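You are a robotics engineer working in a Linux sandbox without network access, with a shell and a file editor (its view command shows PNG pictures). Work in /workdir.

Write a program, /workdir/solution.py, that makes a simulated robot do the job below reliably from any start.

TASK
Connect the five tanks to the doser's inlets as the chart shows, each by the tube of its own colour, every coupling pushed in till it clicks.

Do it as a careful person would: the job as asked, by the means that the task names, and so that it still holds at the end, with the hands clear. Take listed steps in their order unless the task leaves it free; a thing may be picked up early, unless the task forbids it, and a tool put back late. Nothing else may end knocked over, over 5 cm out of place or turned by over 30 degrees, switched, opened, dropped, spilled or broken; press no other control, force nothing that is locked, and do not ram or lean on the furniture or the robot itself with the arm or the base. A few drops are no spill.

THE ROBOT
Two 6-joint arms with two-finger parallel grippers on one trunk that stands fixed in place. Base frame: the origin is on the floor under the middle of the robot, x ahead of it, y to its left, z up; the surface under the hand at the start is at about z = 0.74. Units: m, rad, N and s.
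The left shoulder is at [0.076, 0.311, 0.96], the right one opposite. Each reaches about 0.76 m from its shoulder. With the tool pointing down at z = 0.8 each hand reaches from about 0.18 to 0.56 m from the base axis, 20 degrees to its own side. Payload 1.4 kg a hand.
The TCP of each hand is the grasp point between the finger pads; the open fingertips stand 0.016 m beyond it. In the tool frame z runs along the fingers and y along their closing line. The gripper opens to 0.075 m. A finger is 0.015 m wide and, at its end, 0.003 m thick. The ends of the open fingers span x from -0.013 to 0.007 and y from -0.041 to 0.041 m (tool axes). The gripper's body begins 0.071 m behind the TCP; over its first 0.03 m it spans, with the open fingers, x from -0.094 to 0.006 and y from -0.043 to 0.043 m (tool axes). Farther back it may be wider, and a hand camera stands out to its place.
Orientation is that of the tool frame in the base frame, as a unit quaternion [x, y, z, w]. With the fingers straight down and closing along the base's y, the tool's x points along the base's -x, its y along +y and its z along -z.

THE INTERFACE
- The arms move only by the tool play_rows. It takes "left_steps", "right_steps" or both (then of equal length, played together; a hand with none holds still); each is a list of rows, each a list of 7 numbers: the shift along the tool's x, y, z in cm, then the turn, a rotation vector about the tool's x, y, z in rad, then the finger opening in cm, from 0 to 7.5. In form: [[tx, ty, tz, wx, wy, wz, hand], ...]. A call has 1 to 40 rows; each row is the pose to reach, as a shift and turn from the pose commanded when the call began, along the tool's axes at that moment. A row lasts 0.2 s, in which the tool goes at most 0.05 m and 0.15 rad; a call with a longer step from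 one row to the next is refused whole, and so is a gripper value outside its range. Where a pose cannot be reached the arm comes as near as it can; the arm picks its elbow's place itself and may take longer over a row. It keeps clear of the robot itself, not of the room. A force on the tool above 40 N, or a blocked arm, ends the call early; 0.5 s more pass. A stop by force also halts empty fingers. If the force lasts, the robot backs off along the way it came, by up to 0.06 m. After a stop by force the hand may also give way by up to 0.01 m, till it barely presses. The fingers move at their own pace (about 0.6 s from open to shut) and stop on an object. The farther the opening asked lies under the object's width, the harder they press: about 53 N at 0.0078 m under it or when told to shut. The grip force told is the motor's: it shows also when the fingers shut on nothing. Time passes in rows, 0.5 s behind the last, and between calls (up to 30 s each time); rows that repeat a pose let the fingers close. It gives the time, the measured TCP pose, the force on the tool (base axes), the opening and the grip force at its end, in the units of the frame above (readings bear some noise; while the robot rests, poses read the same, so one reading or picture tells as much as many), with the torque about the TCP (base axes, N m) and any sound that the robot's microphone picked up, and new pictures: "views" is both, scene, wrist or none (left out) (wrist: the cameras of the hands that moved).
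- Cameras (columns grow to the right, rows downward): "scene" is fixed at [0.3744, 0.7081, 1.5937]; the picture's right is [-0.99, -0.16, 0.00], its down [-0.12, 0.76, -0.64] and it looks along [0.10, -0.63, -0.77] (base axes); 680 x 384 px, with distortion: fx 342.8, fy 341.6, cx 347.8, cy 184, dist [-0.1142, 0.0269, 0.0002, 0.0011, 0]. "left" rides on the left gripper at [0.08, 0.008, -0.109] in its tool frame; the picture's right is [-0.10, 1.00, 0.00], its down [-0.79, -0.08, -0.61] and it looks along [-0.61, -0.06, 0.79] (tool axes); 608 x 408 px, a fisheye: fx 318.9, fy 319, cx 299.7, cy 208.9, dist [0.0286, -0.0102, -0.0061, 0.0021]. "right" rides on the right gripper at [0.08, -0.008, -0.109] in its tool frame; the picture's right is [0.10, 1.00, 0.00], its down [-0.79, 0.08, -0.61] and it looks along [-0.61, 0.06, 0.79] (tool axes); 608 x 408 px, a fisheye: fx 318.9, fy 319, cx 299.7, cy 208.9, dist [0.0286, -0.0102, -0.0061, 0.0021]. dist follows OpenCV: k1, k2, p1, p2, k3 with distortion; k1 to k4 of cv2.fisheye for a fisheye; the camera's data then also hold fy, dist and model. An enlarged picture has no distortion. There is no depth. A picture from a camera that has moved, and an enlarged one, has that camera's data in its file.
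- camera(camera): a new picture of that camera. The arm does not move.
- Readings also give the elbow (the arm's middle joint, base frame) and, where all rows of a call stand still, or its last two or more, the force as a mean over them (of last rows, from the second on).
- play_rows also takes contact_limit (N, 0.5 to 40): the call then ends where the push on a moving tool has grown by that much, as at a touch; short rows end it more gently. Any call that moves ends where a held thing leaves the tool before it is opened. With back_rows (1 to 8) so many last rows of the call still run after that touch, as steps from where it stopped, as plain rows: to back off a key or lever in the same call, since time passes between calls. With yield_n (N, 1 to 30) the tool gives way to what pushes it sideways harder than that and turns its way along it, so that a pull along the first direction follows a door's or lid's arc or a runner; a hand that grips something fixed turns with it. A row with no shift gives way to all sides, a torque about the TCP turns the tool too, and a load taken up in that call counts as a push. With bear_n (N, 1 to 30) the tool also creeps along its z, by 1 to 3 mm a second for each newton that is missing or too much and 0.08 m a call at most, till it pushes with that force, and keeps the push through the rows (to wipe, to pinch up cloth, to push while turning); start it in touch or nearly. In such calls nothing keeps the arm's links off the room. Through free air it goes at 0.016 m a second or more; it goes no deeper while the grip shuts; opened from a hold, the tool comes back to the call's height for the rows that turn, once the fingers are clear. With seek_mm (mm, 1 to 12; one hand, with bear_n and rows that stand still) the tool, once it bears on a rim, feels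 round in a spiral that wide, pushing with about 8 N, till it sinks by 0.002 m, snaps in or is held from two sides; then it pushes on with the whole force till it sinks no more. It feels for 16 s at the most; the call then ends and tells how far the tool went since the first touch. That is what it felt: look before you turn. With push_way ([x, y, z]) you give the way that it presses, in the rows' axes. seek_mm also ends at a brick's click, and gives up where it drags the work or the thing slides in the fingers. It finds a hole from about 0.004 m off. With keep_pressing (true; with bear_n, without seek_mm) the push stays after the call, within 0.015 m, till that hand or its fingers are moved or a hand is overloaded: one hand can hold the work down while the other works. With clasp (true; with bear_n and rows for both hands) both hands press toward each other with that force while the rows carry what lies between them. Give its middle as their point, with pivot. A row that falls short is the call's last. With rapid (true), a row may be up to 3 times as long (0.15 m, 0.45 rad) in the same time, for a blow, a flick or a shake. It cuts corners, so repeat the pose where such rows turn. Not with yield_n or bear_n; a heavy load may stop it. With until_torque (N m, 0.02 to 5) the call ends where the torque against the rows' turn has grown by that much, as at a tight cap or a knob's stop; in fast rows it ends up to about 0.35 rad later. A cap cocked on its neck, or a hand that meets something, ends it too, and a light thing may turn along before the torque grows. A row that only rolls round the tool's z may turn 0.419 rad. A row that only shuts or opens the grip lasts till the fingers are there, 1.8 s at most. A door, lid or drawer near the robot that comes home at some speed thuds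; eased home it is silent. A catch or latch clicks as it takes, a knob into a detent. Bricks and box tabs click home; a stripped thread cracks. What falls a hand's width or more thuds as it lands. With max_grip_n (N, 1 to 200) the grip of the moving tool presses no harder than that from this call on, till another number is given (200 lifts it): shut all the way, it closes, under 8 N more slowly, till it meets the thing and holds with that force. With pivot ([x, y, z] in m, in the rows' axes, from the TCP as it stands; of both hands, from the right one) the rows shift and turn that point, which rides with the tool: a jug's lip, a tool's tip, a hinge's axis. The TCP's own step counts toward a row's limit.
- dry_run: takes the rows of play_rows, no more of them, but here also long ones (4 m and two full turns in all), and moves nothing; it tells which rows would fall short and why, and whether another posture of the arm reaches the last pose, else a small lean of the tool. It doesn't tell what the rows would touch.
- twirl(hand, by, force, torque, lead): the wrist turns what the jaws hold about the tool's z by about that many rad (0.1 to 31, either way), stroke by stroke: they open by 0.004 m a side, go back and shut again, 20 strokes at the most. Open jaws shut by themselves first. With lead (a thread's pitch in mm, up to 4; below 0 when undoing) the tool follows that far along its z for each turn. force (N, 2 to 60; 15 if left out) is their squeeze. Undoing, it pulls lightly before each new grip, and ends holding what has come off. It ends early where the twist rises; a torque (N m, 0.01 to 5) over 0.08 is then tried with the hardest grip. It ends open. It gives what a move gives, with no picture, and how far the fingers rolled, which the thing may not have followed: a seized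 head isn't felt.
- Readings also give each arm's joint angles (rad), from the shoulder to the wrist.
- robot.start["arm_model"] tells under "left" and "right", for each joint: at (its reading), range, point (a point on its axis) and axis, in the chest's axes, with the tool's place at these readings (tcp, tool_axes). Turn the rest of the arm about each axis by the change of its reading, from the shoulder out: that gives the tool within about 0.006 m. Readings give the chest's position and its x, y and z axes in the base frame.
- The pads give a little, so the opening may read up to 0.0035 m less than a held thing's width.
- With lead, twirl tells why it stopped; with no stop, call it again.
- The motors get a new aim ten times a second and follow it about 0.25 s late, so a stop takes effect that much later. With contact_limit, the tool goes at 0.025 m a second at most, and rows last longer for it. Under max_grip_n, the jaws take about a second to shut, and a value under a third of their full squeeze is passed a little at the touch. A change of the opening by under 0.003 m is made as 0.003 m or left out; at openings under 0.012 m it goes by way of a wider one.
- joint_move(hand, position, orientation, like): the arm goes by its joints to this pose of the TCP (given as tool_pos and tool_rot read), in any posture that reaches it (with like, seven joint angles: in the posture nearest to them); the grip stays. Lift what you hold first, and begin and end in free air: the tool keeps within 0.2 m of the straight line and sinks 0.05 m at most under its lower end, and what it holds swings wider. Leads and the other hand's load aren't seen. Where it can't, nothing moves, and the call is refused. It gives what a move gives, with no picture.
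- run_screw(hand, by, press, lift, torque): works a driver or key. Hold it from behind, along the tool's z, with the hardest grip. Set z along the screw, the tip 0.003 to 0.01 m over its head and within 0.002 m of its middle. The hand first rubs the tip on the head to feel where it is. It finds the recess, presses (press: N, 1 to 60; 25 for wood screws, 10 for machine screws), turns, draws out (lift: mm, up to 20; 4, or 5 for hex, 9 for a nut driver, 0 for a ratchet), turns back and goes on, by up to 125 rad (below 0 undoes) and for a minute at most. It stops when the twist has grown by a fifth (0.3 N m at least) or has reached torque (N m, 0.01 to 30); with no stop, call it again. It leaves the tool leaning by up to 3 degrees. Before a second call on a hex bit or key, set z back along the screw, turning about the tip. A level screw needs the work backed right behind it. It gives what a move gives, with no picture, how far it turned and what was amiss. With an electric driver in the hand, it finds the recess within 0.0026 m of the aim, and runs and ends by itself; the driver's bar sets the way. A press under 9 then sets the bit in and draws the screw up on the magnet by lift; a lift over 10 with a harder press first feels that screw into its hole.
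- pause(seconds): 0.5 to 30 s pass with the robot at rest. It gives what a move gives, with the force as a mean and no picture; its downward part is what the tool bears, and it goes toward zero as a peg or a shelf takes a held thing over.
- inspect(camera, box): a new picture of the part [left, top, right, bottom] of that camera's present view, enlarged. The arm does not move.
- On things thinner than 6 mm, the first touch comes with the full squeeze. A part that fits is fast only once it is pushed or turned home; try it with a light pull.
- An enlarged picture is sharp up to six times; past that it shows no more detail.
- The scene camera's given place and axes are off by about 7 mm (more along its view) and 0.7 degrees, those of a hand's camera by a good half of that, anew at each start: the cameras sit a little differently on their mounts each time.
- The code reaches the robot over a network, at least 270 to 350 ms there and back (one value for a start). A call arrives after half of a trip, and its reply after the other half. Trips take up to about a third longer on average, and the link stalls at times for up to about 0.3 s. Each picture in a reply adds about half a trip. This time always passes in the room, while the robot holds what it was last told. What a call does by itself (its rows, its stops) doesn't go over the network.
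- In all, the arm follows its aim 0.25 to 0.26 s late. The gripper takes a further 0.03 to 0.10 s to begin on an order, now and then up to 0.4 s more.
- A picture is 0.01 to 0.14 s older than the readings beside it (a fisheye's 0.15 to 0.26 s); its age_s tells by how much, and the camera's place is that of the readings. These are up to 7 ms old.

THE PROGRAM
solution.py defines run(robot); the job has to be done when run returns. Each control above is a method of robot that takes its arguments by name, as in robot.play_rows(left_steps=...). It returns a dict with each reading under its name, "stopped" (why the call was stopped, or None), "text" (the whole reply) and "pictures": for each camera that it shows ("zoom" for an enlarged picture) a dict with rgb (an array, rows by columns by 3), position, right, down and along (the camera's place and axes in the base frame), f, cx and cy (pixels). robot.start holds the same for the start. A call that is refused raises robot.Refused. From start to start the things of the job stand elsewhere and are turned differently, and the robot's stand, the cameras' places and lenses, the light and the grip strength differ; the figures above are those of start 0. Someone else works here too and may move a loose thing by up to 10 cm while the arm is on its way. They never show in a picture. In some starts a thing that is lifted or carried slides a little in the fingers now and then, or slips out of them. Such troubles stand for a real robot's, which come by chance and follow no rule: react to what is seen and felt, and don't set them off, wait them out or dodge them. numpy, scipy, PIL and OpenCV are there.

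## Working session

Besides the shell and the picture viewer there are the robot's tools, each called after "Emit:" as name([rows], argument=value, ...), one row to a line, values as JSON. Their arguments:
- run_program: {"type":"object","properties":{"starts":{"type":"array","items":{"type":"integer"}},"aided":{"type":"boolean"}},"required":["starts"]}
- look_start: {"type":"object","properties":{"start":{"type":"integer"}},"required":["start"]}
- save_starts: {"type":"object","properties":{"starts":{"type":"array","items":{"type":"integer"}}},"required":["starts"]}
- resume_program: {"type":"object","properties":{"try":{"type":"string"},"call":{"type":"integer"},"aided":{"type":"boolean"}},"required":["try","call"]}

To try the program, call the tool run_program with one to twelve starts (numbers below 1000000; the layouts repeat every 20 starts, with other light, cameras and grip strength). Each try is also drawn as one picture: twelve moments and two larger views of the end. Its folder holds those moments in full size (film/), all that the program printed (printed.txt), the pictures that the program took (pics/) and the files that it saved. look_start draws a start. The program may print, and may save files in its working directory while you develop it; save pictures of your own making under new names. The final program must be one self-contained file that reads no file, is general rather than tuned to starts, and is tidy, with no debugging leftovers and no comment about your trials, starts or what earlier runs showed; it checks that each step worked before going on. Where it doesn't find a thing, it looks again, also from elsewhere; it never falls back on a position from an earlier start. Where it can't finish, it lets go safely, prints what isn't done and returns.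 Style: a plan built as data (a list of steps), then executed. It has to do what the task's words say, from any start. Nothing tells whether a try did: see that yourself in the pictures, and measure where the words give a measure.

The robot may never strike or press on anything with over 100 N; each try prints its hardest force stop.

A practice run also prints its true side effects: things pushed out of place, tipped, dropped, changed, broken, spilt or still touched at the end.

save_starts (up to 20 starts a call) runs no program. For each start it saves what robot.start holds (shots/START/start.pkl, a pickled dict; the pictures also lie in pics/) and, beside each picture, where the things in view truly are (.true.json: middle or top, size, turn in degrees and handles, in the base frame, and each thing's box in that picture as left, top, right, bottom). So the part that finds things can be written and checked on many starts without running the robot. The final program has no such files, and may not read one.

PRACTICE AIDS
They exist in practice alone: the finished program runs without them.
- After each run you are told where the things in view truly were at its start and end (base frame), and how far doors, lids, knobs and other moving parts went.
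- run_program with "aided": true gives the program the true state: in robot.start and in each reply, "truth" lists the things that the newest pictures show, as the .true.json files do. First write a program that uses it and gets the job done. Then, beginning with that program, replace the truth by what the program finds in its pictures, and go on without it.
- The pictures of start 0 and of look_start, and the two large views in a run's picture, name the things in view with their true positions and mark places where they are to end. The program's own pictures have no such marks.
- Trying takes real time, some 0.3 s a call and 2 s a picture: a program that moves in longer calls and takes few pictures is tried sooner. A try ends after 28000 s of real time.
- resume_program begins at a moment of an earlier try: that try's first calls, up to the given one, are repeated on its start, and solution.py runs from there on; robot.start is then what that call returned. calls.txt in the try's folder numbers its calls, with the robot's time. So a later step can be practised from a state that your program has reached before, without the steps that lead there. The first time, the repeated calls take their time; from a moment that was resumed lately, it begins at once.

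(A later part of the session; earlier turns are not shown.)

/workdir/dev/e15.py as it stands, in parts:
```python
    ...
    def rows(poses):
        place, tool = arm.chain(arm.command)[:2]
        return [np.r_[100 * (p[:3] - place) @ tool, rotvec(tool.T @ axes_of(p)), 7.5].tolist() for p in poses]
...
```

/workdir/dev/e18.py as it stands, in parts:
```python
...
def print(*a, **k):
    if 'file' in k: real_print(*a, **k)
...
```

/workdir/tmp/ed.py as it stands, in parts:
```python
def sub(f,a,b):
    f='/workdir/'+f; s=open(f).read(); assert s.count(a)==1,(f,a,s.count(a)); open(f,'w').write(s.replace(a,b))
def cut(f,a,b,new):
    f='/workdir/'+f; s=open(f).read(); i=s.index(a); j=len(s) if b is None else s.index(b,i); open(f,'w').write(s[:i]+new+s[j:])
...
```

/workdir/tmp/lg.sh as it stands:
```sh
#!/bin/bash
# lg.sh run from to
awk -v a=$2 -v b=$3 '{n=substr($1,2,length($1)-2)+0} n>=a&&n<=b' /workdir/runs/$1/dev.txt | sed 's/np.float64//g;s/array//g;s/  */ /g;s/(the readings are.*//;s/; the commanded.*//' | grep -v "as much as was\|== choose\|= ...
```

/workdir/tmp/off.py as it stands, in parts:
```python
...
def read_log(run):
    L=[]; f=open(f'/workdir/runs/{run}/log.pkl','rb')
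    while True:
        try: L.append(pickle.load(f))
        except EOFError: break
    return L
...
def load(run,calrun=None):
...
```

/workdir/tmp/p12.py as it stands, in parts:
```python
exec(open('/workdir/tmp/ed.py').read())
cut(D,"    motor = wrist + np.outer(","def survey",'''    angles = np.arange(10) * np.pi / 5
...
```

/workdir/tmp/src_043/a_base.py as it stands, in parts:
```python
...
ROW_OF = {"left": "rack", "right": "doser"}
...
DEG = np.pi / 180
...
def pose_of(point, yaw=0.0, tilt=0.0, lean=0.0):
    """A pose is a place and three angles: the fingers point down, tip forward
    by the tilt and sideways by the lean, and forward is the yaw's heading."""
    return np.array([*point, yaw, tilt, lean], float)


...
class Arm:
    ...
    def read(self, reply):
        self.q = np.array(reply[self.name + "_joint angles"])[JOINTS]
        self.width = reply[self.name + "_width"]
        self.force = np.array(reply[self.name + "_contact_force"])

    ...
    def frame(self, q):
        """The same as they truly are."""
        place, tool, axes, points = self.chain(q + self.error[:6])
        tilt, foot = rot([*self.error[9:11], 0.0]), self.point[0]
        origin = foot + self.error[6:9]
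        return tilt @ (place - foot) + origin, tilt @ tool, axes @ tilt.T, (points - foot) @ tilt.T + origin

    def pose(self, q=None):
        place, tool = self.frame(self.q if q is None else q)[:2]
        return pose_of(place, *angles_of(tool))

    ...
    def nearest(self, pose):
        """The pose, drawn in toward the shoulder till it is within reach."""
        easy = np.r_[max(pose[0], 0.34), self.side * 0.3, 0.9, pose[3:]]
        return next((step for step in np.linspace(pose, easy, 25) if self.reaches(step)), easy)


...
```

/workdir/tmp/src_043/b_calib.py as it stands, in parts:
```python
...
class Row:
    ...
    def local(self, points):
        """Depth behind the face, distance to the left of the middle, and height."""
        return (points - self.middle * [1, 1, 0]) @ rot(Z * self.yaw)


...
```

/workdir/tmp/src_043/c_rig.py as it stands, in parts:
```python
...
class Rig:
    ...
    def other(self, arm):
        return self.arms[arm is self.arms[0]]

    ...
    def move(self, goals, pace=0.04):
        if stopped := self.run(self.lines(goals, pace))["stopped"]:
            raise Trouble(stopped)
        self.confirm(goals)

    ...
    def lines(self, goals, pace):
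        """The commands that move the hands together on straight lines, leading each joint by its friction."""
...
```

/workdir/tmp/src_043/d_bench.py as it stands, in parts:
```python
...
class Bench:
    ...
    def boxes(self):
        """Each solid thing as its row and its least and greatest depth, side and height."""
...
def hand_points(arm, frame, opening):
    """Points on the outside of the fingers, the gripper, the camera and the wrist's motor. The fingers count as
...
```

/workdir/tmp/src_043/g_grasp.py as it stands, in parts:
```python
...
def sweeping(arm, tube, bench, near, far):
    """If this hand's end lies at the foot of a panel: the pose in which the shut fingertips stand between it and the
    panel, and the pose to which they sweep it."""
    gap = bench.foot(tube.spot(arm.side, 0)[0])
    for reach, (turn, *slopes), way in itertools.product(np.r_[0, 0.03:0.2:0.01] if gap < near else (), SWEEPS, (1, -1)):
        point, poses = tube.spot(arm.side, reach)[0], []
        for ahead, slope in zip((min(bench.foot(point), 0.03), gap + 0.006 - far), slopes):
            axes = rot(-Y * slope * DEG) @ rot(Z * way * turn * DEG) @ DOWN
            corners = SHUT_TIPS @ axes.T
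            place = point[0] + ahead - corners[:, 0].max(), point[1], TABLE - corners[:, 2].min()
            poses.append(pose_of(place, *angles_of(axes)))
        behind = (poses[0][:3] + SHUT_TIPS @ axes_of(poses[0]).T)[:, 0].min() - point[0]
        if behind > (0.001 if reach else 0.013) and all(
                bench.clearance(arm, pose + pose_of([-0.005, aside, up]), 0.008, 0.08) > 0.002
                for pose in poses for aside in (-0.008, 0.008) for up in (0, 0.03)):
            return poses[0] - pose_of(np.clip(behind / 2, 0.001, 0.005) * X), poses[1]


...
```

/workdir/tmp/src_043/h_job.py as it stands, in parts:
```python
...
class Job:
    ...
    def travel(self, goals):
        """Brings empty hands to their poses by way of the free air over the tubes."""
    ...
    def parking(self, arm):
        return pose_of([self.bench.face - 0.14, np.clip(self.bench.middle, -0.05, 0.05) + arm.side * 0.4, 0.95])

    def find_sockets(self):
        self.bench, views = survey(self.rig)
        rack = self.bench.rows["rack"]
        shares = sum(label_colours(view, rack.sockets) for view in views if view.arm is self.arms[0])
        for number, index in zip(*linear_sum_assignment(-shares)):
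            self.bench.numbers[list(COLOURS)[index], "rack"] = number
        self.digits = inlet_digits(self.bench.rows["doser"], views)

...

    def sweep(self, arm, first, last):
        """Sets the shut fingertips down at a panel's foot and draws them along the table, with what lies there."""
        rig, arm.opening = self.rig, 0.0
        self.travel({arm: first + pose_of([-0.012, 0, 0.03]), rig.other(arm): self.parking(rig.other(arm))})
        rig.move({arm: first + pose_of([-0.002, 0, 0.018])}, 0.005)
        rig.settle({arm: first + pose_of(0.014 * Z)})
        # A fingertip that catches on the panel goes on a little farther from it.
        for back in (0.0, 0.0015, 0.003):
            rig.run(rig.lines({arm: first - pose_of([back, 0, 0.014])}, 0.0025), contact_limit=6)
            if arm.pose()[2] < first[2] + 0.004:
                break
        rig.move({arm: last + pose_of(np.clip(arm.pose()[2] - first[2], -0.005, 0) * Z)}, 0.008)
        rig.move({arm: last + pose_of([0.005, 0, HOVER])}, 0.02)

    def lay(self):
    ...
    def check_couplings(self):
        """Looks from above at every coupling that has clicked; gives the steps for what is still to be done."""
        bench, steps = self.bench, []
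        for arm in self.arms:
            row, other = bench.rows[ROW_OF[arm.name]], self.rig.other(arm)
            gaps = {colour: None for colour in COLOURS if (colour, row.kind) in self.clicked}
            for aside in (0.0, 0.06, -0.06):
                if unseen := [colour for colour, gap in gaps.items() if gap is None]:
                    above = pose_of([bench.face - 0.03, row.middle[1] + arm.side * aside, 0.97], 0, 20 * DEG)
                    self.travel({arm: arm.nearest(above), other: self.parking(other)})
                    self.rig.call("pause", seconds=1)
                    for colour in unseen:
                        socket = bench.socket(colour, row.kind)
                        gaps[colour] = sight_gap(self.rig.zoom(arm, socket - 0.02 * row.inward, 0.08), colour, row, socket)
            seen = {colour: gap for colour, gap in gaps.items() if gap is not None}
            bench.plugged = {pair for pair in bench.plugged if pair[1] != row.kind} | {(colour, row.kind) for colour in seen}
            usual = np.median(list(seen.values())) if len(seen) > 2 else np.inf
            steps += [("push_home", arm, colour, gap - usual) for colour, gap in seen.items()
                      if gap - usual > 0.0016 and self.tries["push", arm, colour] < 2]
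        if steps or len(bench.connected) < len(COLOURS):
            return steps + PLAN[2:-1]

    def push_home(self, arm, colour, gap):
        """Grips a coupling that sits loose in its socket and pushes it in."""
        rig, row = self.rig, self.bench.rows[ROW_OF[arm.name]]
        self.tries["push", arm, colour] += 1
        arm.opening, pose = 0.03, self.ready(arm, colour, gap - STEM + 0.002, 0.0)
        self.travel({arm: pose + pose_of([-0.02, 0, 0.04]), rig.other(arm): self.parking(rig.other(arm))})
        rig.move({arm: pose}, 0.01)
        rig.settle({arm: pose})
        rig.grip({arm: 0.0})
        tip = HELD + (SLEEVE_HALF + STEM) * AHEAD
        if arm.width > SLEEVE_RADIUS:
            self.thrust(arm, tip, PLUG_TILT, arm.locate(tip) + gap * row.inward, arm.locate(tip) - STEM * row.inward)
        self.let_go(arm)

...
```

View /workdir/tmp/a.jpg

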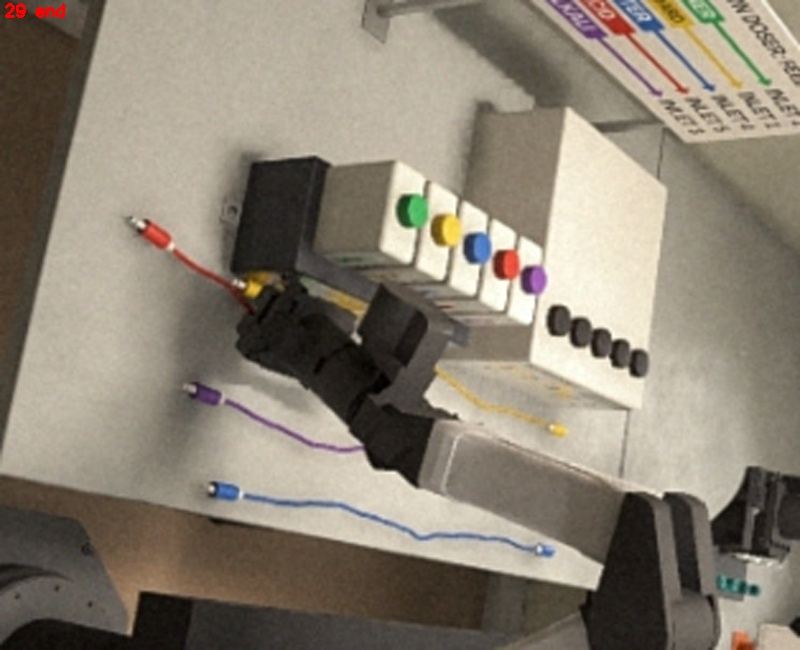

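```bash
cd /workdir; cat > tmp/w18.py <<'EOF'
exec(open('tmp/w15.py').read().split("if __name__")[0])
run=sys.argv[1]; L,arms,bench=load(run); arm=arms[sys.argv[2]=='R']
for n in range(int(sys.argv[3]),int(sys.argv[4])+1):
    nm,kw,r=L[n]
    if 'clock' not in r: continue
    arm.read(r); p=arm.pose(); pts=hand_points(arm,arm.frame(arm.q),arm.width); c=[]
    for k,(row,low,high) in enumerate(bench.boxes()):
        out=np.abs(row.local(pts)-(low+high)/2)-(high-low)/2; d=np.linalg.norm(np.maximum(out,0),axis=1)+np.minimum(out.max(1),0); c.append((round(d.min()*1000),k,int(d.argmin())))
    st=kw.get(arm.name+'_steps')
    print(n,nm,st and len(st),p[:3]*1000,p[3:]/DEG,'F',arm.force,'T',r[arm.name+'_torque'],'w',arm.width,min(c),(r['stopped'] or '')[:30],arm.q.round(2).tolist())
EOF
python tmp/w18.py 043_start207 L 25 30;  python tmp/w18.py 043_start207 L 42 56; bash tmp/lg.sh 043_start207 40 70 250; python - <<'EOF'
exec(open('/workdir/tmp/off.py').read())
L=read_log('043_start207'); print(L[28][2]['text'][:1500]); print(np.round(L[28][1]['left_steps'],2))
EOF
```

```text
26 play_rows 19 [355.9 298.7 879. ] [ 89.8   0.  -32.7] F [0.3 0.  0.1] T [0.01, 0.0, -0.05] w 0.0 (101, 0, 2)  [-0.19, -0.24, 2.61, 0.19, 1.46, 1.36]
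27 play_rows 4 [429.8 299.4 785.6] [ 90.1   0.  -33. ] F [-0.8 -0.4  1.4] T [-0.01, 0.04, 0.02] w 0.0 (15, 0, 2)  [-0.14, 0.39, 2.47, -0.3, 1.49, 1.41]
28 play_rows 3 [432.9 299.5 772.1] [ 90.    0.  -31.7] F [ 0.3 -0.3  0.3] T [0.01, 0.06, 0.0] w 0.0 (12, 0, 2) stopped in row 3 (left hand):  [-0.14, 0.45, 2.44, -0.31, 1.49, 1.41]
30 play_rows 4 [400.3 300.  901. ] [ 89.9   0.3 -32.9] F [-0.2  0.1 -1.2] T [0.02, -0.02, 0.01] w 0.0 (56, 1, 2)  [-0.16, -0.11, 2.41, 0.26, 1.48, 1.39]
42 play_rows 1 [287.  103.  968.8] [-0.1 -1.9  0.1] F [-1.4  0.6 -0.8] T [0.03, -0.03, 0.01] w 0.0748 (150, 1, 107)  [0.63, 0.25, 1.57, 1.33, 1.55, 0.58]
45 play_rows 19 [356.5 297.3 880.3] [ 89.8   0.1 -32.9] F [1.1 0.4 0. ] T [-0.03, 0.05, -0.06] w 0.0 (100, 1, 2)  [-0.19, -0.24, 2.61, 0.19, 1.46, 1.37]
46 play_rows 4 [430.9 298.1 785.2] [ 89.8   0.2 -33.3] F [-1.3  0.1  1.2] T [0.01, 0.04, -0.04] w 0.0 (14, 0, 2)  [-0.14, 0.39, 2.47, -0.31, 1.49, 1.41]
47 play_rows 3 [438.6 297.  773.9] [ 89.9  -0.3 -32.8] F [-5.4  1.7  3.9] T [0.09, 0.04, 0.08] w 0.0 (6, 0, 2)  [-0.13, 0.46, 2.43, -0.33, 1.49, 1.42]
48 play_rows 2 [433.9 296.7 768.1] [ 90.1  -0.4 -31.5] F [ 0.6 -0.5  0.1] T [0.01, -0.01, -0.02] w 0.0 (11, 0, 2) stopped in row 2 (left hand):  [-0.13, 0.47, 2.43, -0.32, 1.49, 1.42]
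49 play_rows 2 [438.2 297.7 768.9] [ 90.2  -0.1 -32.3] F [-8.1  1.3  6.6] T [0.02, -0.03, 0.01] w 0.0 (7, 0, 2)  [-0.13, 0.48, 2.43, -0.33, 1.49, 1.42]
50 play_rows 2 [439.  298.1 768.9] [ 90.2  -0.  -32.2] F [-8.7  1.4  8.5] T [0.06, -0.06, 0.01] w 0.0 (6, 0, 2)  [-0.13, 0.48, 2.42, -0.33, 1.5, 1.42]
51 play_rows 2 [438.7 296.9 767.4] [ 90.1  -0.3 -32.1] F [-11.9   1.9  12. ] T [0.09, 0.0, 0.08] w 0.0 (6, 0, 2)  [-0.13, 0.48, 2.42, -0.33, 1.49, 1.42]
52 play_rows 13 [435.4 296.9 765.5] [ 90.1  -0.4 -31.2] F [-0.6  0.4 -0.1] T [-0.02, 0.04, 0.02] w 0.0 (10, 0, 2) stopped in row 2 (left hand):  [-0.13, 0.48, 2.42, -0.32, 1.49, 1.42]
53 play_rows 11 [437.6 297.6 765.5] [ 90.1  -0.4 -31.9] F [ 0.1  0.3 -0.7] T [-0.05, 0.03, 0.01] w 0.0 (7, 0, 2) stopped in row 3 (left hand):  [-0.14, 0.49, 2.42, -0.34, 1.49, 1.42]
54 play_rows 10 [436.8 297.5 763.5] [ 90.1  -0.4 -32.3] F [ 1.  -0.9  0.1] T [0.01, 0.04, 0.02] w 0.0 (8, 0, 2) stopped in row 3 (left hand):  [-0.14, 0.5, 2.43, -0.36, 1.49, 1.42]
55 play_rows 9 [420.7 297.6 762.1] [ 90.3   0.1 -23.8] F [ 0.9 -0.4  1.4] T [0.03, -0.04, 0.01] w 0.0 (22, 1, 253)  [-0.13, 0.46, 2.37, -0.11, 1.52, 1.42]
56 joint_move None [420.3 299.1 762.2] [ 90.3   0.  -23.4] F [-0.9  0.5  0.4] T [-0.01, -0.05, 0.03] w 0.0 (22, 1, 253)  [-0.13, 0.46, 2.36, -0.1, 1.52, 1.41]
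[44] sweeping l yellow 9 [442.6 297.5 755.1] [ 90. -0. -33.] [408.8 297.5 756. ]
[44] == sweep
[48] !! ['stopped in row 2 (left hand): the force on the tool passed its limit at 40 N 
clock: 52.3
left_tool_pos: [0.4377, 0.2965, 0.7711]
left_tool_rot: [-0.664, 0.694, -0.195, 0.199]
left_contact_force: [0.3, -0.3, 0.3]
left_torque: [0.01, 0.06, 0.0]
left_width: 0.0
left_finger_force: 0.0
left_joint angles: [-0.141, 0.45, 0.0, 2.44, -0.309, 1.491, 1.408]
left_elbow: [0.1941, 0.3189, 1.1979]
right_tool_pos: [0.3095, -0.3504, 0.9489]
right_tool_rot: [-0.001, 1.0, -0.015, -0.012]
right_contact_force: [-0.2, 0.5, 0.4]
right_torque: [0.03, 0.03, 0.0]
right_width: 0.075
right_finger_force: 0.2
right_joint angles: [-0.15, 0.124, 0.0, 1.822, 1.215, 1.604, -0.152]
right_elbow: [0.112, -0.308, 1.222]
left joints allow a turn about the tool's z of: [3.665, -0.524]
chest position: [-0.0, -0.0, 0.9599]
chest axes: [[1.0, 0.0, 0.0], [0.0, 1.0, 0.0], [0.0, 0.0, 1.0]]
stops so far: 1, the hardest at 40 N
stopped in row 3 (left hand): the force on the tool passed its limit at 40 N (the readings are from after the stop); the commanded pose is now the measured one
[[-0.  -0.3  0.7  0.  -0.   0.   0. ]
 [ 0.1 -0.2  1.1  0.   0.   0.   0. ]
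 [ 0.1 -0.2  1.5  0.   0.   0.   0. ]]
```

```bash
cd /workdir; cat > tmp/p1.py <<'EOF'
exec(open('/workdir/tmp/ed.py').read())
cut('src/h_job.py','''    def sweep(self, arm, first, last):''','''        rig.move({arm: last + pose_of(np.clip(''','''    def sweep(self, arm, first, last):
        """Feels for a panel with the shut fingertips, sets them down at its foot and draws them along the table,
        with what lies there."""
        rig, arm.opening = self.rig, 0.0
        self.travel({arm: first + pose_of([-0.017, 0, 0.03])} | self.aside(arm))
        rig.move({arm: first + pose_of([0.004, 0, 0.018])}, 0.0025)
        first[0] = arm.pose()[0]
        # A fingertip that catches on the panel goes down a little farther from it.
        for back in (0.0015, 0.003, 0.005):
            rig.move({arm: first + pose_of([-back, 0, 0.016])}, 0.0025)
            rig.run(rig.lines({arm: first - pose_of([back, 0, 0.014])}, 0.0025), contact_limit=6)
            if arm.pose()[2] < first[2] + 0.004:
                break
''')
sub('src/h_job.py','''    def find_sockets(self):''','''    def aside(self, arm):
        """Where the other hand waits while this one works alone."""
        return {other: self.parking(other) for other in self.arms if other is not arm}

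    def find_sockets(self):''')
sub('src/h_job.py','''            row, other = bench.rows[ROW_OF[arm.name]], self.rig.other(arm)
''','''            row = bench.rows[ROW_OF[arm.name]]
''')
sub('src/h_job.py','''self.travel({arm: arm.nearest(above), other: self.parking(other)})''','''self.travel({arm: arm.nearest(above)} | self.aside(arm))''')
sub('src/h_job.py','''self.travel({arm: pose + pose_of([-0.02, 0, 0.04]), rig.other(arm): self.parking(rig.other(arm))})''','''self.travel({arm: pose + pose_of([-0.02, 0, 0.04])} | self.aside(arm))''')
sub('src/g_grasp.py','''            return poses[0] - pose_of(np.clip(behind / 2, 0.001, 0.005) * X), poses[1]''','''            return poses''')
EOF
python tmp/p1.py; cat src/b_calib.py src/d_chart.py src/f_sight.py
```

```text
# ------------------------------------------------------------- calibration

class Row:
    """Five sockets on a level line, counted from the left as the robot faces them."""

    def __init__(self, kind, middle):
        self.kind = kind
        self.values = np.array([*middle, 0.0])
        self.give = 0.002  # how far behind the face a touching stem seems to be

    @property
    def middle(self):
        return self.values[:3]

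    @property
    def yaw(self):
        return self.values[3]

    @property
    def inward(self):
        return heading(self.yaw)

    @property
    def leftward(self):
        return heading(self.yaw + np.pi / 2)

    @property
    def sockets(self):
        return self.middle + np.outer(2 - np.arange(5), self.leftward) * PITCH[self.kind]

    def local(self, points):
        """Depth behind the face, distance to the left of the middle, and height."""
        return (points - self.middle * [1, 1, 0]) @ rot(Z * self.yaw)


def dark_spots(view):
    """The middles of small round spots that are darker than all around them."""
    grey = cv2.GaussianBlur(view.rgb.mean(2), (0, 0), 0.6)
    spots = []
    for size in (9, 15, 23):
        depth = 1 - grey / (cv2.morphologyEx(grey, cv2.MORPH_CLOSE, disc(size)) + 1)
        count, labels, stats, _ = cv2.connectedComponentsWithStats((depth > 0.28).astype(np.uint8))
        for k in range(1, count):
            left, top, wide, high, area = stats[k]
            if not 8 < area < 300:
                continue
            pixels = np.argwhere(labels[top:top + high, left:left + wide] == k) + [top, left]
            spread = np.linalg.eigvalsh(np.cov(pixels.T, bias=True) + np.eye(2) / 12)
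            if area > 0.95 * 4 * np.pi * np.sqrt(spread.prod()) and spread[0] > 0.25 * spread[1]:
                spot = np.average(pixels, 0, depth[tuple(pixels.T)] - 0.2)[::-1]
                if all(np.linalg.norm(spot - other) > 3 for other in spots):
                    spots.append(spot)
    return np.array(spots).reshape(-1, 2)


def label_colours(view, sockets):
    """The share of each colour in the label over each socket."""
    shares = []
    for socket in sockets:
        patch = view.sample(grid(socket, Z, Y, np.linspace(0.012, 0.024, 12), np.linspace(-0.016, 0.016, 24)))
        shares.append(np.bincount(colour_labels(patch).ravel() + 1, minlength=6)[1:] / patch[..., 0].size)
    return np.array(shares)


def socket_rows(view, spots):
    """Rows of five evenly spaced holes: their kind, places and pixels."""
    rays, found = view.rays(spots), []
    for first, last in itertools.permutations(range(len(spots)), 2):
        if rays[first, 1] - rays[last, 1] < 0.2:
            continue
        in_line = np.flatnonzero(np.abs(rays @ unit(np.cross(rays[first], rays[last]))) < 0.004)
        for middle in in_line if len(in_line) >= 5 else ():
            share = np.linalg.lstsq(rays[[first, last]].T, rays[middle], rcond=None)[0]
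            if share.min() < 0.1:
                continue
            ends = rays[[first, last]] * share[:, None]
            ends *= 4 * np.mean(list(PITCH.values())) / np.linalg.norm(ends[0] - ends[1])
            places = view.eye + np.linspace(*ends, 5)
            apart = np.linalg.norm(view.project(places)[:, None] - spots, axis=2)
            square = np.abs(ends[0] - ends[1])[[0, 2]].max() < 0.05
            if apart.min(1).max() < 1.0 and square and abs(places[2, 2] - TABLE - SOCKET_HEIGHT) < 0.045:
                kind = "rack" if (label_colours(view, places).max(1) > 0.2).sum() >= 3 else "doser"
                found.append((kind, places, spots[apart.argmin(1)]))
    return found


def learn_hand(arm, views):
    """Sets the camera's white balance and the mask of the open hand; gives the pixels of the finger ends."""
    pixels = views[0].raw[20:140, 150:450].reshape(-1, 3)
    grey = np.median(pixels[pixels.sum(1) > np.median(pixels.sum(1))], 0)
    arm.balance = (grey.mean() / grey).astype(np.float32)
    brightest = np.max([view.raw.mean(2) / np.percentile(view.raw, 85) for view in views], 0).astype(np.float32)
    view, ends = views[0], []
    parts = cv2.connectedComponents((brightest < 0.6).astype(np.uint8))[1]
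    arm.hidden = cv2.dilate((np.isin(parts, parts[-1]) & (parts > 0)).astype(np.float32), disc(7))
    for side in (-1, 1):
        guess = view.project(view.tcp + view.tool @ finger_end(side, view.width))
        steps = np.arange(-36, 36, 0.25, dtype=np.float32)
        across, down = np.meshgrid(steps + np.float32(guess[0]), steps + np.float32(guess[1]))
        patch = cv2.remap(brightest, across, down, cv2.INTER_LINEAR)
        dark = patch < (np.percentile(patch, 3) + np.median(patch)) / 2
        _, labels, stats, _ = cv2.connectedComponentsWithStats(dark.astype(np.uint8))
        finger = labels == 1 + stats[1:, 4].argmax()
        end = finger & (down < down[finger].min() + 4)
        ends.append([across[end].mean(), down[end].mean()])
    return np.array(ends)


def finger_end(side, width):
    return (FINGER_END + [0, width / 2, 0]) * [1, side, 1]


def adjust(arms, rows, sightings, fingers):
    """Fits both arms' errors and both rows' places to all sightings; gives the typical miss in pixels."""
    size = len(ERROR_SPREAD)

    def misses(values):
        for k, arm in enumerate(arms):
            arm.error = values[k * size:(k + 1) * size]
        for row, part in zip(rows.values(), values[2 * size:].reshape(-1, 4)):
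            row.values = part
        seen = []
        for view, row, numbers, pixels in sightings:
            view.place()
            seen.append(view.project(row.sockets[numbers]) - pixels)
        for view, pixels in fingers:
            view.place()
            ends = np.array([finger_end(side, view.width) for side in (-1, 1)])
            seen.append(2 * (view.project(view.tcp + ends @ view.tool.T) - pixels))
        seen = np.concatenate(seen).ravel() / 0.6
        expected = [arm.error / ERROR_SPREAD for arm in arms]
        expected += [[(row.middle[2] - TABLE - SOCKET_HEIGHT) / 0.0005, row.yaw / 0.02] for row in rows.values()]
        return np.r_[np.sign(seen) * np.sqrt(2 * (np.hypot(1, seen) - 1)), np.concatenate(expected)]

    first = np.concatenate([arm.error for arm in arms] + [row.values for row in rows.values()])
    fit = least_squares(misses, first, method="lm", x_scale=0.01, ftol=1e-4, max_nfev=1500)
    return 0.6 * np.median(np.abs(misses(fit.x)[:-2 * size - 4]))


def calibrate(arms, views, found):
    """Calibrates the arms from views with open hands; found lists the whole rows seen in them."""
    rows = {kind: Row(kind, np.median([places[2] for _, k, places, _ in found if k == kind], 0)) for kind in PITCH}
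    sightings = [(view, rows[kind], np.arange(5), pixels) for view, kind, places, pixels in found
                 if np.linalg.norm(places[2] - rows[kind].middle) < 0.08]
    fingers = []
    for arm in arms:
        own = [view for view in views if view.arm is arm]
        fingers.append((own[0], learn_hand(arm, own)))
    miss = adjust(arms, rows, sightings, fingers)
    spots = [dark_spots(view) for view in views]
    for within in (6, 3):
        sightings = []
        for (view, seen), row in itertools.product(zip(views, spots), rows.values()):
            view.place()
            apart = np.linalg.norm(view.project(row.sockets)[:, None] - seen, axis=2)
            numbers = np.flatnonzero(apart.min(1, initial=within) < within)
            if len(numbers) >= 2:
                sightings.append((view, row, numbers, seen[apart[numbers].argmin(1)]))
        miss = adjust(arms, rows, sightings, fingers)
    for view in views:
        view.place()
    return rows, miss


# --------------------------------------------------------------- the chart

def characters(rgb):
    """The black characters in an upright picture: each one's box, and its shape at a standard size."""
    grey = cv2.GaussianBlur(rgb.max(2), (0, 0), 0.8)
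    ink = 1 - grey / (cv2.morphologyEx(grey, cv2.MORPH_CLOSE, disc(25)) + 1)
    count, labels, boxes, _ = cv2.connectedComponentsWithStats((ink > 0.3).astype(np.uint8))
    steps, found = np.linspace(-2.2, 2.2, 20), []
    for k in range(1, count):
        if 14 < boxes[k, 3] < 70:
            own = ink * cv2.dilate((labels == k).astype(np.uint8), disc(3))
            m = cv2.moments(own)
            at = np.meshgrid(*[m[key] / m["m00"] + steps * np.sqrt(m["mu02"] / m["m00"]) for key in ("m01", "m10")])
            shape = map_coordinates(cv2.GaussianBlur(own, (0, 0), 0.04 * boxes[k, 3]), at, order=1).ravel()
            found.append((boxes[k, :4], unit(shape - shape.mean())))
    return found


def inlet_digits(row, views):
    """The shape of the digit over each of the doser's sockets."""
    digits = []
    for socket in row.sockets:
        points = grid(socket + 0.045 * Z, -Z, -row.leftward, np.arange(80) / 2000, np.arange(-35, 35) / 2000)
        clear = [view for view in views if view.sees(points).all()]
        clear.sort(key=lambda view: np.linalg.norm(socket - view.eye) / (unit(socket - view.eye) @ row.inward))
        shapes = [min(found, key=lambda one: np.hypot(*(one[0][:2] + one[0][2:] / 2 - 40)))[1]
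                  for view in clear[:3] if (found := characters(view.sample(points)))]
        if not shapes:
            raise Trouble("the numbers of the doser's inlets are not seen")
        digits.append(unit(np.mean(shapes, 0)))
    return np.array(digits)


def chart_lines(view, middle):
    """For each colour the shape of the last character in the line of text that its arrow points at."""
    rgb = view.sample(grid(middle, -Z, -Y, np.arange(-300, 300) / 2000, np.arange(-600, 600) / 2000))
    labels, lines, last = colour_labels(rgb), [], {}
    for box, shape in sorted(characters(rgb), key=lambda one: one[0][0]):
        line = next((line for line in lines if np.abs(box - line[-1][0])[[1, 3]].max() < 0.3 * box[3]
                     and box[0] - line[-1][0][[0, 2]].sum() < box[3]), None)
        if line:
            line.append((box, shape))
        else:
            lines.append([(box, shape)])
    for line in lines:
        left, top, _, high = line[0][0]
        arrow = np.bincount(labels[top:top + high, max(left - 2 * high, 0):left].ravel() + 1, minlength=6)[1:]
        if len(line) > 2 and arrow.max() > 0.1 * high ** 2:
            last[list(COLOURS)[arrow.argmax()]] = line[-1][1]
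    return last


# -------------------------------------------------------------- close looks

def chroma(rgb, colour):
    """How strongly each pixel shows the colour."""
    red, green, blue = cv2.split(rgb)
    return {"red": red - np.maximum(green, blue) - np.abs(green - blue),
            "yellow": np.minimum(red, 1.3 * green) - blue,
            "green": green - np.maximum(red, blue),
            "blue": np.minimum(blue - red, 2.5 * (green - red) + 8),
            "purple": np.minimum(1.5 * (red - green), blue - green)}[colour]


def outline(eye, middle, axis):
    """Points on a sleeve's visible outline, their outward normals and their places along the axis."""
    across = unit(np.cross(axis, Z))
    angles = np.linspace(0, 2 * np.pi, 48, endpoint=False)
    spokes = np.outer(np.cos(angles), across) + np.outer(np.sin(angles), np.cross(axis, across))
    parts = []
    for end in (-1, 1):
        rim = middle + end * (SLEEVE_HALF - BEVEL) * axis + (SLEEVE_RADIUS - BEVEL) * spokes
        normal = unit(np.cross(np.cross(axis, spokes), rim - eye))
        normal *= np.sign((normal * (spokes + end * axis)).sum(1))[:, None]
        seen = ((spokes * (rim - eye)).sum(1) < 0) != (end * (rim - eye) @ axis < 0)
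        parts.append(np.c_[rim + BEVEL * normal, normal, np.full(48, end * (SLEEVE_HALF - BEVEL))][seen])
    aside = np.cross(axis, np.cross(eye - middle, axis))
    share, places = SLEEVE_RADIUS / np.linalg.norm(aside), np.linspace(-0.012, 0.012, 12)
    for side in (-1, 1) if share < 0.7 else ():
        normal = unit(aside) * share + side * np.cross(axis, unit(aside)) * np.sqrt(1 - share ** 2)
        parts.append(np.c_[middle + np.outer(places, axis) + SLEEVE_RADIUS * normal, np.tile(normal, (12, 1)), places])
    parts = np.concatenate(parts)
    for place, radius in BEYOND_SLEEVE:
        rays, ball = unit(parts[:, :3] - eye), middle + place * axis - eye
        behind = rays @ ball < np.linalg.norm(parts[:, :3] - eye, axis=1) + 0.001
        parts = parts[~behind | (np.linalg.norm(np.cross(rays, ball), axis=1) > radius)]
    return parts[:, :3], parts[:, 3:6], parts[:, 6]


def fit_sleeve(view, colour, middle, axis, expected):
    """Fits a sleeve to the edges of its colour. Gives its middle, its axis and the share of its outline that agrees."""
    plain = cv2.GaussianBlur(chroma(view.rgb, colour), (0, 0), 0.8)
    # Reflections wash the colour out toward the edges, so at first a part of its strength counts as all of it.
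    full = np.percentile(view.sample(outline(view.eye, middle, axis)[0][None] * 0.6 + 0.4 * middle, plain), 75)
    flat = np.tanh(plain / max(0.35 * full, 10)) * 100
    pixel = np.linalg.norm(middle - view.eye) / view.focal[0]
    for reach, image in ((0.004, flat), (0.0025, flat), (0.0015, flat), (0.001, flat), (0.0005, plain)):
        points, normals, places = outline(view.eye, middle, axis)
        steps = np.linspace(-1, 1, 41) * max(reach, 3 * pixel)
        profiles = view.sample(points[:, None] + steps[:, None] * normals[:, None], image)
        fall = -gaussian_filter1d(profiles, 1.5, axis=1, order=1, mode="nearest")
        edge = (fall * np.exp(-0.5 * (steps / steps[-1]) ** 2)).argmax(1)
        strength = fall[np.arange(len(edge)), edge]
        weight = np.clip(strength / max(np.percentile(strength, 75), 0.2), 0, 1) * (edge % 40 > 0)
        rays = unit(points + steps[edge, None] * normals - view.eye)
        normals = unit(normals - rays * (normals * rays).sum(1, keepdims=True))
        noise = max(0.5 * pixel, 0.0001, reach / 8)

        def gaps(values):
            slant = normals @ unit(values[3:])
            extent = places * slant + (SLEEVE_RADIUS - BEVEL) * np.sqrt(1 - slant ** 2) + BEVEL
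            return (normals @ (values[:3] - view.eye) + extent) / noise

        def misses(values):
            robust = 0.5 * weight * np.sign(gaps(values)) * 1.5 * np.sqrt(np.log1p((gaps(values) / 1.5) ** 2))
            return np.r_[robust, expected(values[:3], unit(values[3:])), 100 * (values[3:] @ values[3:] - 1)]

        values = least_squares(misses, np.r_[middle, axis], method="lm", x_scale=[0.001] * 3 + [0.05] * 3).x
        middle, axis = values[:3], unit(values[3:])
    return middle, axis, np.mean((np.abs(gaps(values)) < 2.5) & (weight > 0.25))


def patch_of(view, colour, point, yaw, length, width, strength):
    """How strongly a level patch round the point shows the colour, and the patch's points. The rack's face mirrors
    what lies before it, but dimly."""
    points = grid(point, heading(yaw), heading(yaw + np.pi / 2), *(np.arange(-size / 2, size / 2, 0.0005) for size in (length, width)))
    rgb = view.sample(points)
    return np.maximum(chroma(rgb, colour), 1) * (colour_labels(rgb, strength) == list(COLOURS).index(colour)), points


def sight_sleeve(view, colour, point, yaw, size):
    """The middle and the yaw of a sleeve that lies near the point."""
    guesses, best = [], (None, None, 0.0)
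    for strength in (1.0, 0.55):
        patch, points = patch_of(view, colour, point, yaw, size, size, strength)
        thick, strong = (cv2.GaussianBlur(part, (0, 0), 12, borderType=cv2.BORDER_CONSTANT) for part in (np.sign(patch), patch))
        if thick.max() > 0.5:
            guesses.append(points[thick * strong > 0.75 * (thick * strong).max()].mean(0))
    for (turn, shift), guess in itertools.product(GUESSES, [*guesses, point]):
        guess = np.r_[(guess + shift * heading(yaw))[:2], TABLE + SLEEVE_RADIUS]

        def expected(middle, axis):
            return np.r_[(middle - guess) / [0.01, 0.01, 0.003], (axis - heading(yaw)) / [0.3, 0.3, 0.04]]

        fit = fit_sleeve(view, colour, guess, heading(yaw + turn), expected)
        middle, axis, agrees = best = max(best, fit, key=lambda fit: fit[2])
        if agrees > 0.95:
            break
    if agrees < 0.6 or not guesses:
        raise Trouble(f"the {colour} coupling is not seen where it was")
    return middle, np.arctan2(axis[1], axis[0])


def sight_tube(view, colour, point, yaw, size):
    """The point of a tube's line that is next to the given one, and the yaw there."""
    patch, points = patch_of(view, colour, point, yaw, 0.032, min(size, 0.05), 0.55)
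    patch = gaussian_filter1d(patch, 4, axis=1)
    rows = np.flatnonzero(patch.max(1) > 0.3 * patch.max())
    if len(rows) > 20:
        along, aside = ((points[rows, patch[rows].argmax(1)] - point) @ rot(Z * yaw))[:, :2].T
        slope, offset = siegelslopes(aside, along)
        near = np.abs(aside - slope * along - offset) < 0.002
        if near.sum() > 20:
            slope, offset = np.polyfit(along[near], aside[near], 1)
            return point + offset * heading(yaw + np.pi / 2), yaw + np.arctan(slope)
    raise Trouble(f"the {colour} tube is not where it was")


def sight_held(view, colour):
    """The middle and the axis, in the tool frame, of the sleeve that the fingers hold ready for plugging."""
    aim, _, up = axes_of(pose_of(HELD, 0, PLUG_TILT))
    steps = np.arange(-0.016, 0.016, 0.0004)
    rear = HELD - 0.4 * SLEEVE_HALF * aim
    points = grid(rear, up, Y, steps, steps)
    mask = colour_labels(view.sample(view.tcp + points @ view.tool.T)) == list(COLOURS).index(colour)
    if mask.sum() < 400:
        raise Trouble(f"the {colour} coupling is not in the hand")
    wide = mask.sum(1) > 0.7 * mask.sum(1).max()
    best = (None, None, 0.0)
    # A label behind the sleeve can mislead the first guess.
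    for height, turn in ((steps[wide].max() - 0.0055, 0), *itertools.product((0, -0.003, 0.003), (0, -0.15, 0.15))):
        guess = HELD + up * height

        def expected(middle, axis):
            off, slant = (middle - view.tcp) @ view.tool - guess, axis @ view.tool
            return np.array([off @ aim / 0.003, off[1] / 0.001, off @ up / 0.004, slant[1] / 0.02, slant @ up / 0.08])

        middle, axis, agrees = fit_sleeve(view, colour, view.tcp + view.tool @ guess, view.tool @ unit(aim + turn * up), expected)
        off_centre = max(abs(expected(middle, axis)[1]) - 1.2, 0)
        middle, axis, agrees = best = max(best, (middle, axis, agrees - 0.3 * off_centre), key=lambda fit: fit[2])
        if agrees > 0.55:
            break
    if agrees < 0.35:
        raise Trouble(f"the {colour} coupling is not clearly seen in the hand")
    return (middle - view.tcp) @ view.tool, axis @ view.tool


def sight_stem(view, colour):
    """The tip of the held coupling's stem in the tool frame, and the tilt of the hand that holds the stem level."""
    middle, axis = sight_held(view, colour)
    return middle + (SLEEVE_HALF + STEM) * axis, np.clip(np.arctan2(axis[2], -axis[0]), *TILTS)


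def sight_gap(view, colour, row, socket):
    """How far the sleeve in this socket stands off the face, or None if it is not seen there."""
    seated = socket - SLEEVE_HALF * row.inward

    def expected(middle, axis):
        return np.r_[(middle - seated) / [0.02, 0.004, 0.001], (axis - row.inward) / 0.04]

    middle, _, agrees = max((fit_sleeve(view, colour, seated - gap * row.inward, row.inward, expected)
                             for gap in (0.0, -0.004, 0.004, 0.009)), key=lambda fit: fit[2])
    inside = view.sample(grid(middle, row.inward, row.leftward, *np.outer((0.010, 0.005), np.linspace(-1, 1, 15))))
    filled = np.mean(colour_labels(inside, 0.55) == list(COLOURS).index(colour))
    return (seated - middle) @ row.inward if agrees > 0.5 and filled > 0.3 else None


def sight_hole(view, row, socket):
    """The middle of the socket's hole on the face, or None if it is not seen."""
    steps = np.arange(-0.016, 0.016, 0.0002)
    points = grid(socket, Z, row.leftward, steps, steps)
    grey = cv2.GaussianBlur(view.sample(points).mean(2), (0, 0), 1.5)
    radii = np.hypot(*np.meshgrid(*[np.arange(-28, 29) * 0.0002] * 2))
    match = cv2.matchTemplate(grey, np.clip((radii - 0.003) / 0.0008, 0, 1).astype(np.float32), cv2.TM_CCOEFF_NORMED)
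    best = np.unravel_index(match.argmax(), match.shape)
    return points[best[0] + 28, best[1] + 28] if match[best] > 0.6 else None
```

```bash
cd /workdir; awk 'length>120{print FILENAME":"FNR": "$0}' src/*.py; python -m pyflakes --version 2>&1 | head -1; cat mk.sh
```

```text
src/a_base.py:313:         labels[(np.abs((hue - middle + 180) % 360 - 180) < tolerance) & (saturation > strength * least) & (value > 0.16)] = number
src/c_rig.py:50:                     self.call("joint_move", hand=arm.name, position=place.tolist(), like=np.insert(arm.command, 2, 0).tolist(),
src/c_rig.py:59:             parts = np.maximum(parts, [np.ceil(max(np.linalg.norm(b[0] - a[0]) / 0.045, np.linalg.norm(rotvec(a[1].T @ b[1])) / 0.135))
src/d_bench.py:45:         return min((-row.local(point)[0] for row in self.rows.values() if abs(row.local(point)[1]) < 0.165), default=1.0)
src/d_bench.py:94:     return np.concatenate([place + np.array(local) @ tool.T, *[wrist + out * outward + ring for out in np.linspace(0, 0.1, 5)]])
src/e_map.py:94:             found += [(colour, *self.points(path[[first, last - 1]])) for colour, count in zip(COLOURS, counts) if count > 1]
src/f_sight.py:76:     points = grid(point, heading(yaw), heading(yaw + np.pi / 2), *(np.arange(-size / 2, size / 2, 0.0005) for size in (length, width)))
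src/f_sight.py:86:         thick, strong = (cv2.GaussianBlur(part, (0, 0), 12, borderType=cv2.BORDER_CONSTANT) for part in (np.sign(patch), patch))
src/f_sight.py:138:         middle, axis, agrees = fit_sleeve(view, colour, view.tcp + view.tool @ guess, view.tool @ unit(aim + turn * up), expected)
src/g_grasp.py:68:         for flipped, lean in itertools.product((False, True), (0, 10, 18, 25)[:3 if not reach else 4 if reach < 0.05 else 2]):
src/g_grasp.py:90:     for reach, (turn, *slopes), way in itertools.product(np.r_[0, 0.03:0.2:0.01] if gap < near else (), SWEEPS, (1, -1)):
src/g_order.py:38:     costs = ((price[orders] + shut.sum(3)) * (orders.argsort(1)[:, None] > turns[:, None])).sum((1, 2)) + known[orders[:, 0]]
src/g_order.py:69:                 or not (swung or pull > 15) or any(start > 0 and end < -0.04 or start < 0 < end for start, end in depths)):
src/h_job.py:73:             views += [self.rig.zoom(arm, np.array([bench.face - 0.11, arm.pose()[1], TABLE]), 0.29) for arm in self.arms]
src/h_job.py:196:         """Turns both ends to their sockets, high enough for the loop to clear the table, and looks how they are held."""
src/h_job.py:217:             stops[:0] = [goal - 0.013 * advance - 2 * lead] * 2 + list(goal + lead - np.outer([9, 6, 3, 0, 0], advance) / 1000)
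src/h_job.py:249:             if self.press(arm, tip, home, np.clip(tilt + rock * DEG, *TILTS), [0, TOUCH[-1], force, force, force, 0], False):
src/h_job.py:296:                         gaps[colour] = sight_gap(self.rig.zoom(arm, socket - 0.02 * row.inward, 0.08), colour, row, socket)
src/h_job.py:298:             bench.plugged = {pair for pair in bench.plugged if pair[1] != row.kind} | {(colour, row.kind) for colour in seen}
src/h_job.py:360:             if grasp := cost > 1.2 and count < 3 and len(tube.loose) == 2 and best_grasp(arm, tube, self.table, self.failed, False):
src/h_job.py:365:                 gain = (cost - after) * (0.6 if grasp.reach else 1) - 0.2 * grasp.cost - count + 6 * (tube.colour in tangled)
src/h_job.py:398:             grasps[first] = {arm: best_grasp(arm, tube, self.table, self.failed, True) for arm in self.arms if arm.side in tube.loose}
python3.13: No module named pyflakes
#!/bin/bash
# build solution.py from src, with optional dev files appended
cd /workdir; cat src/*.py "$@" > solution.py; python -m py_compile solution.py && echo built
```

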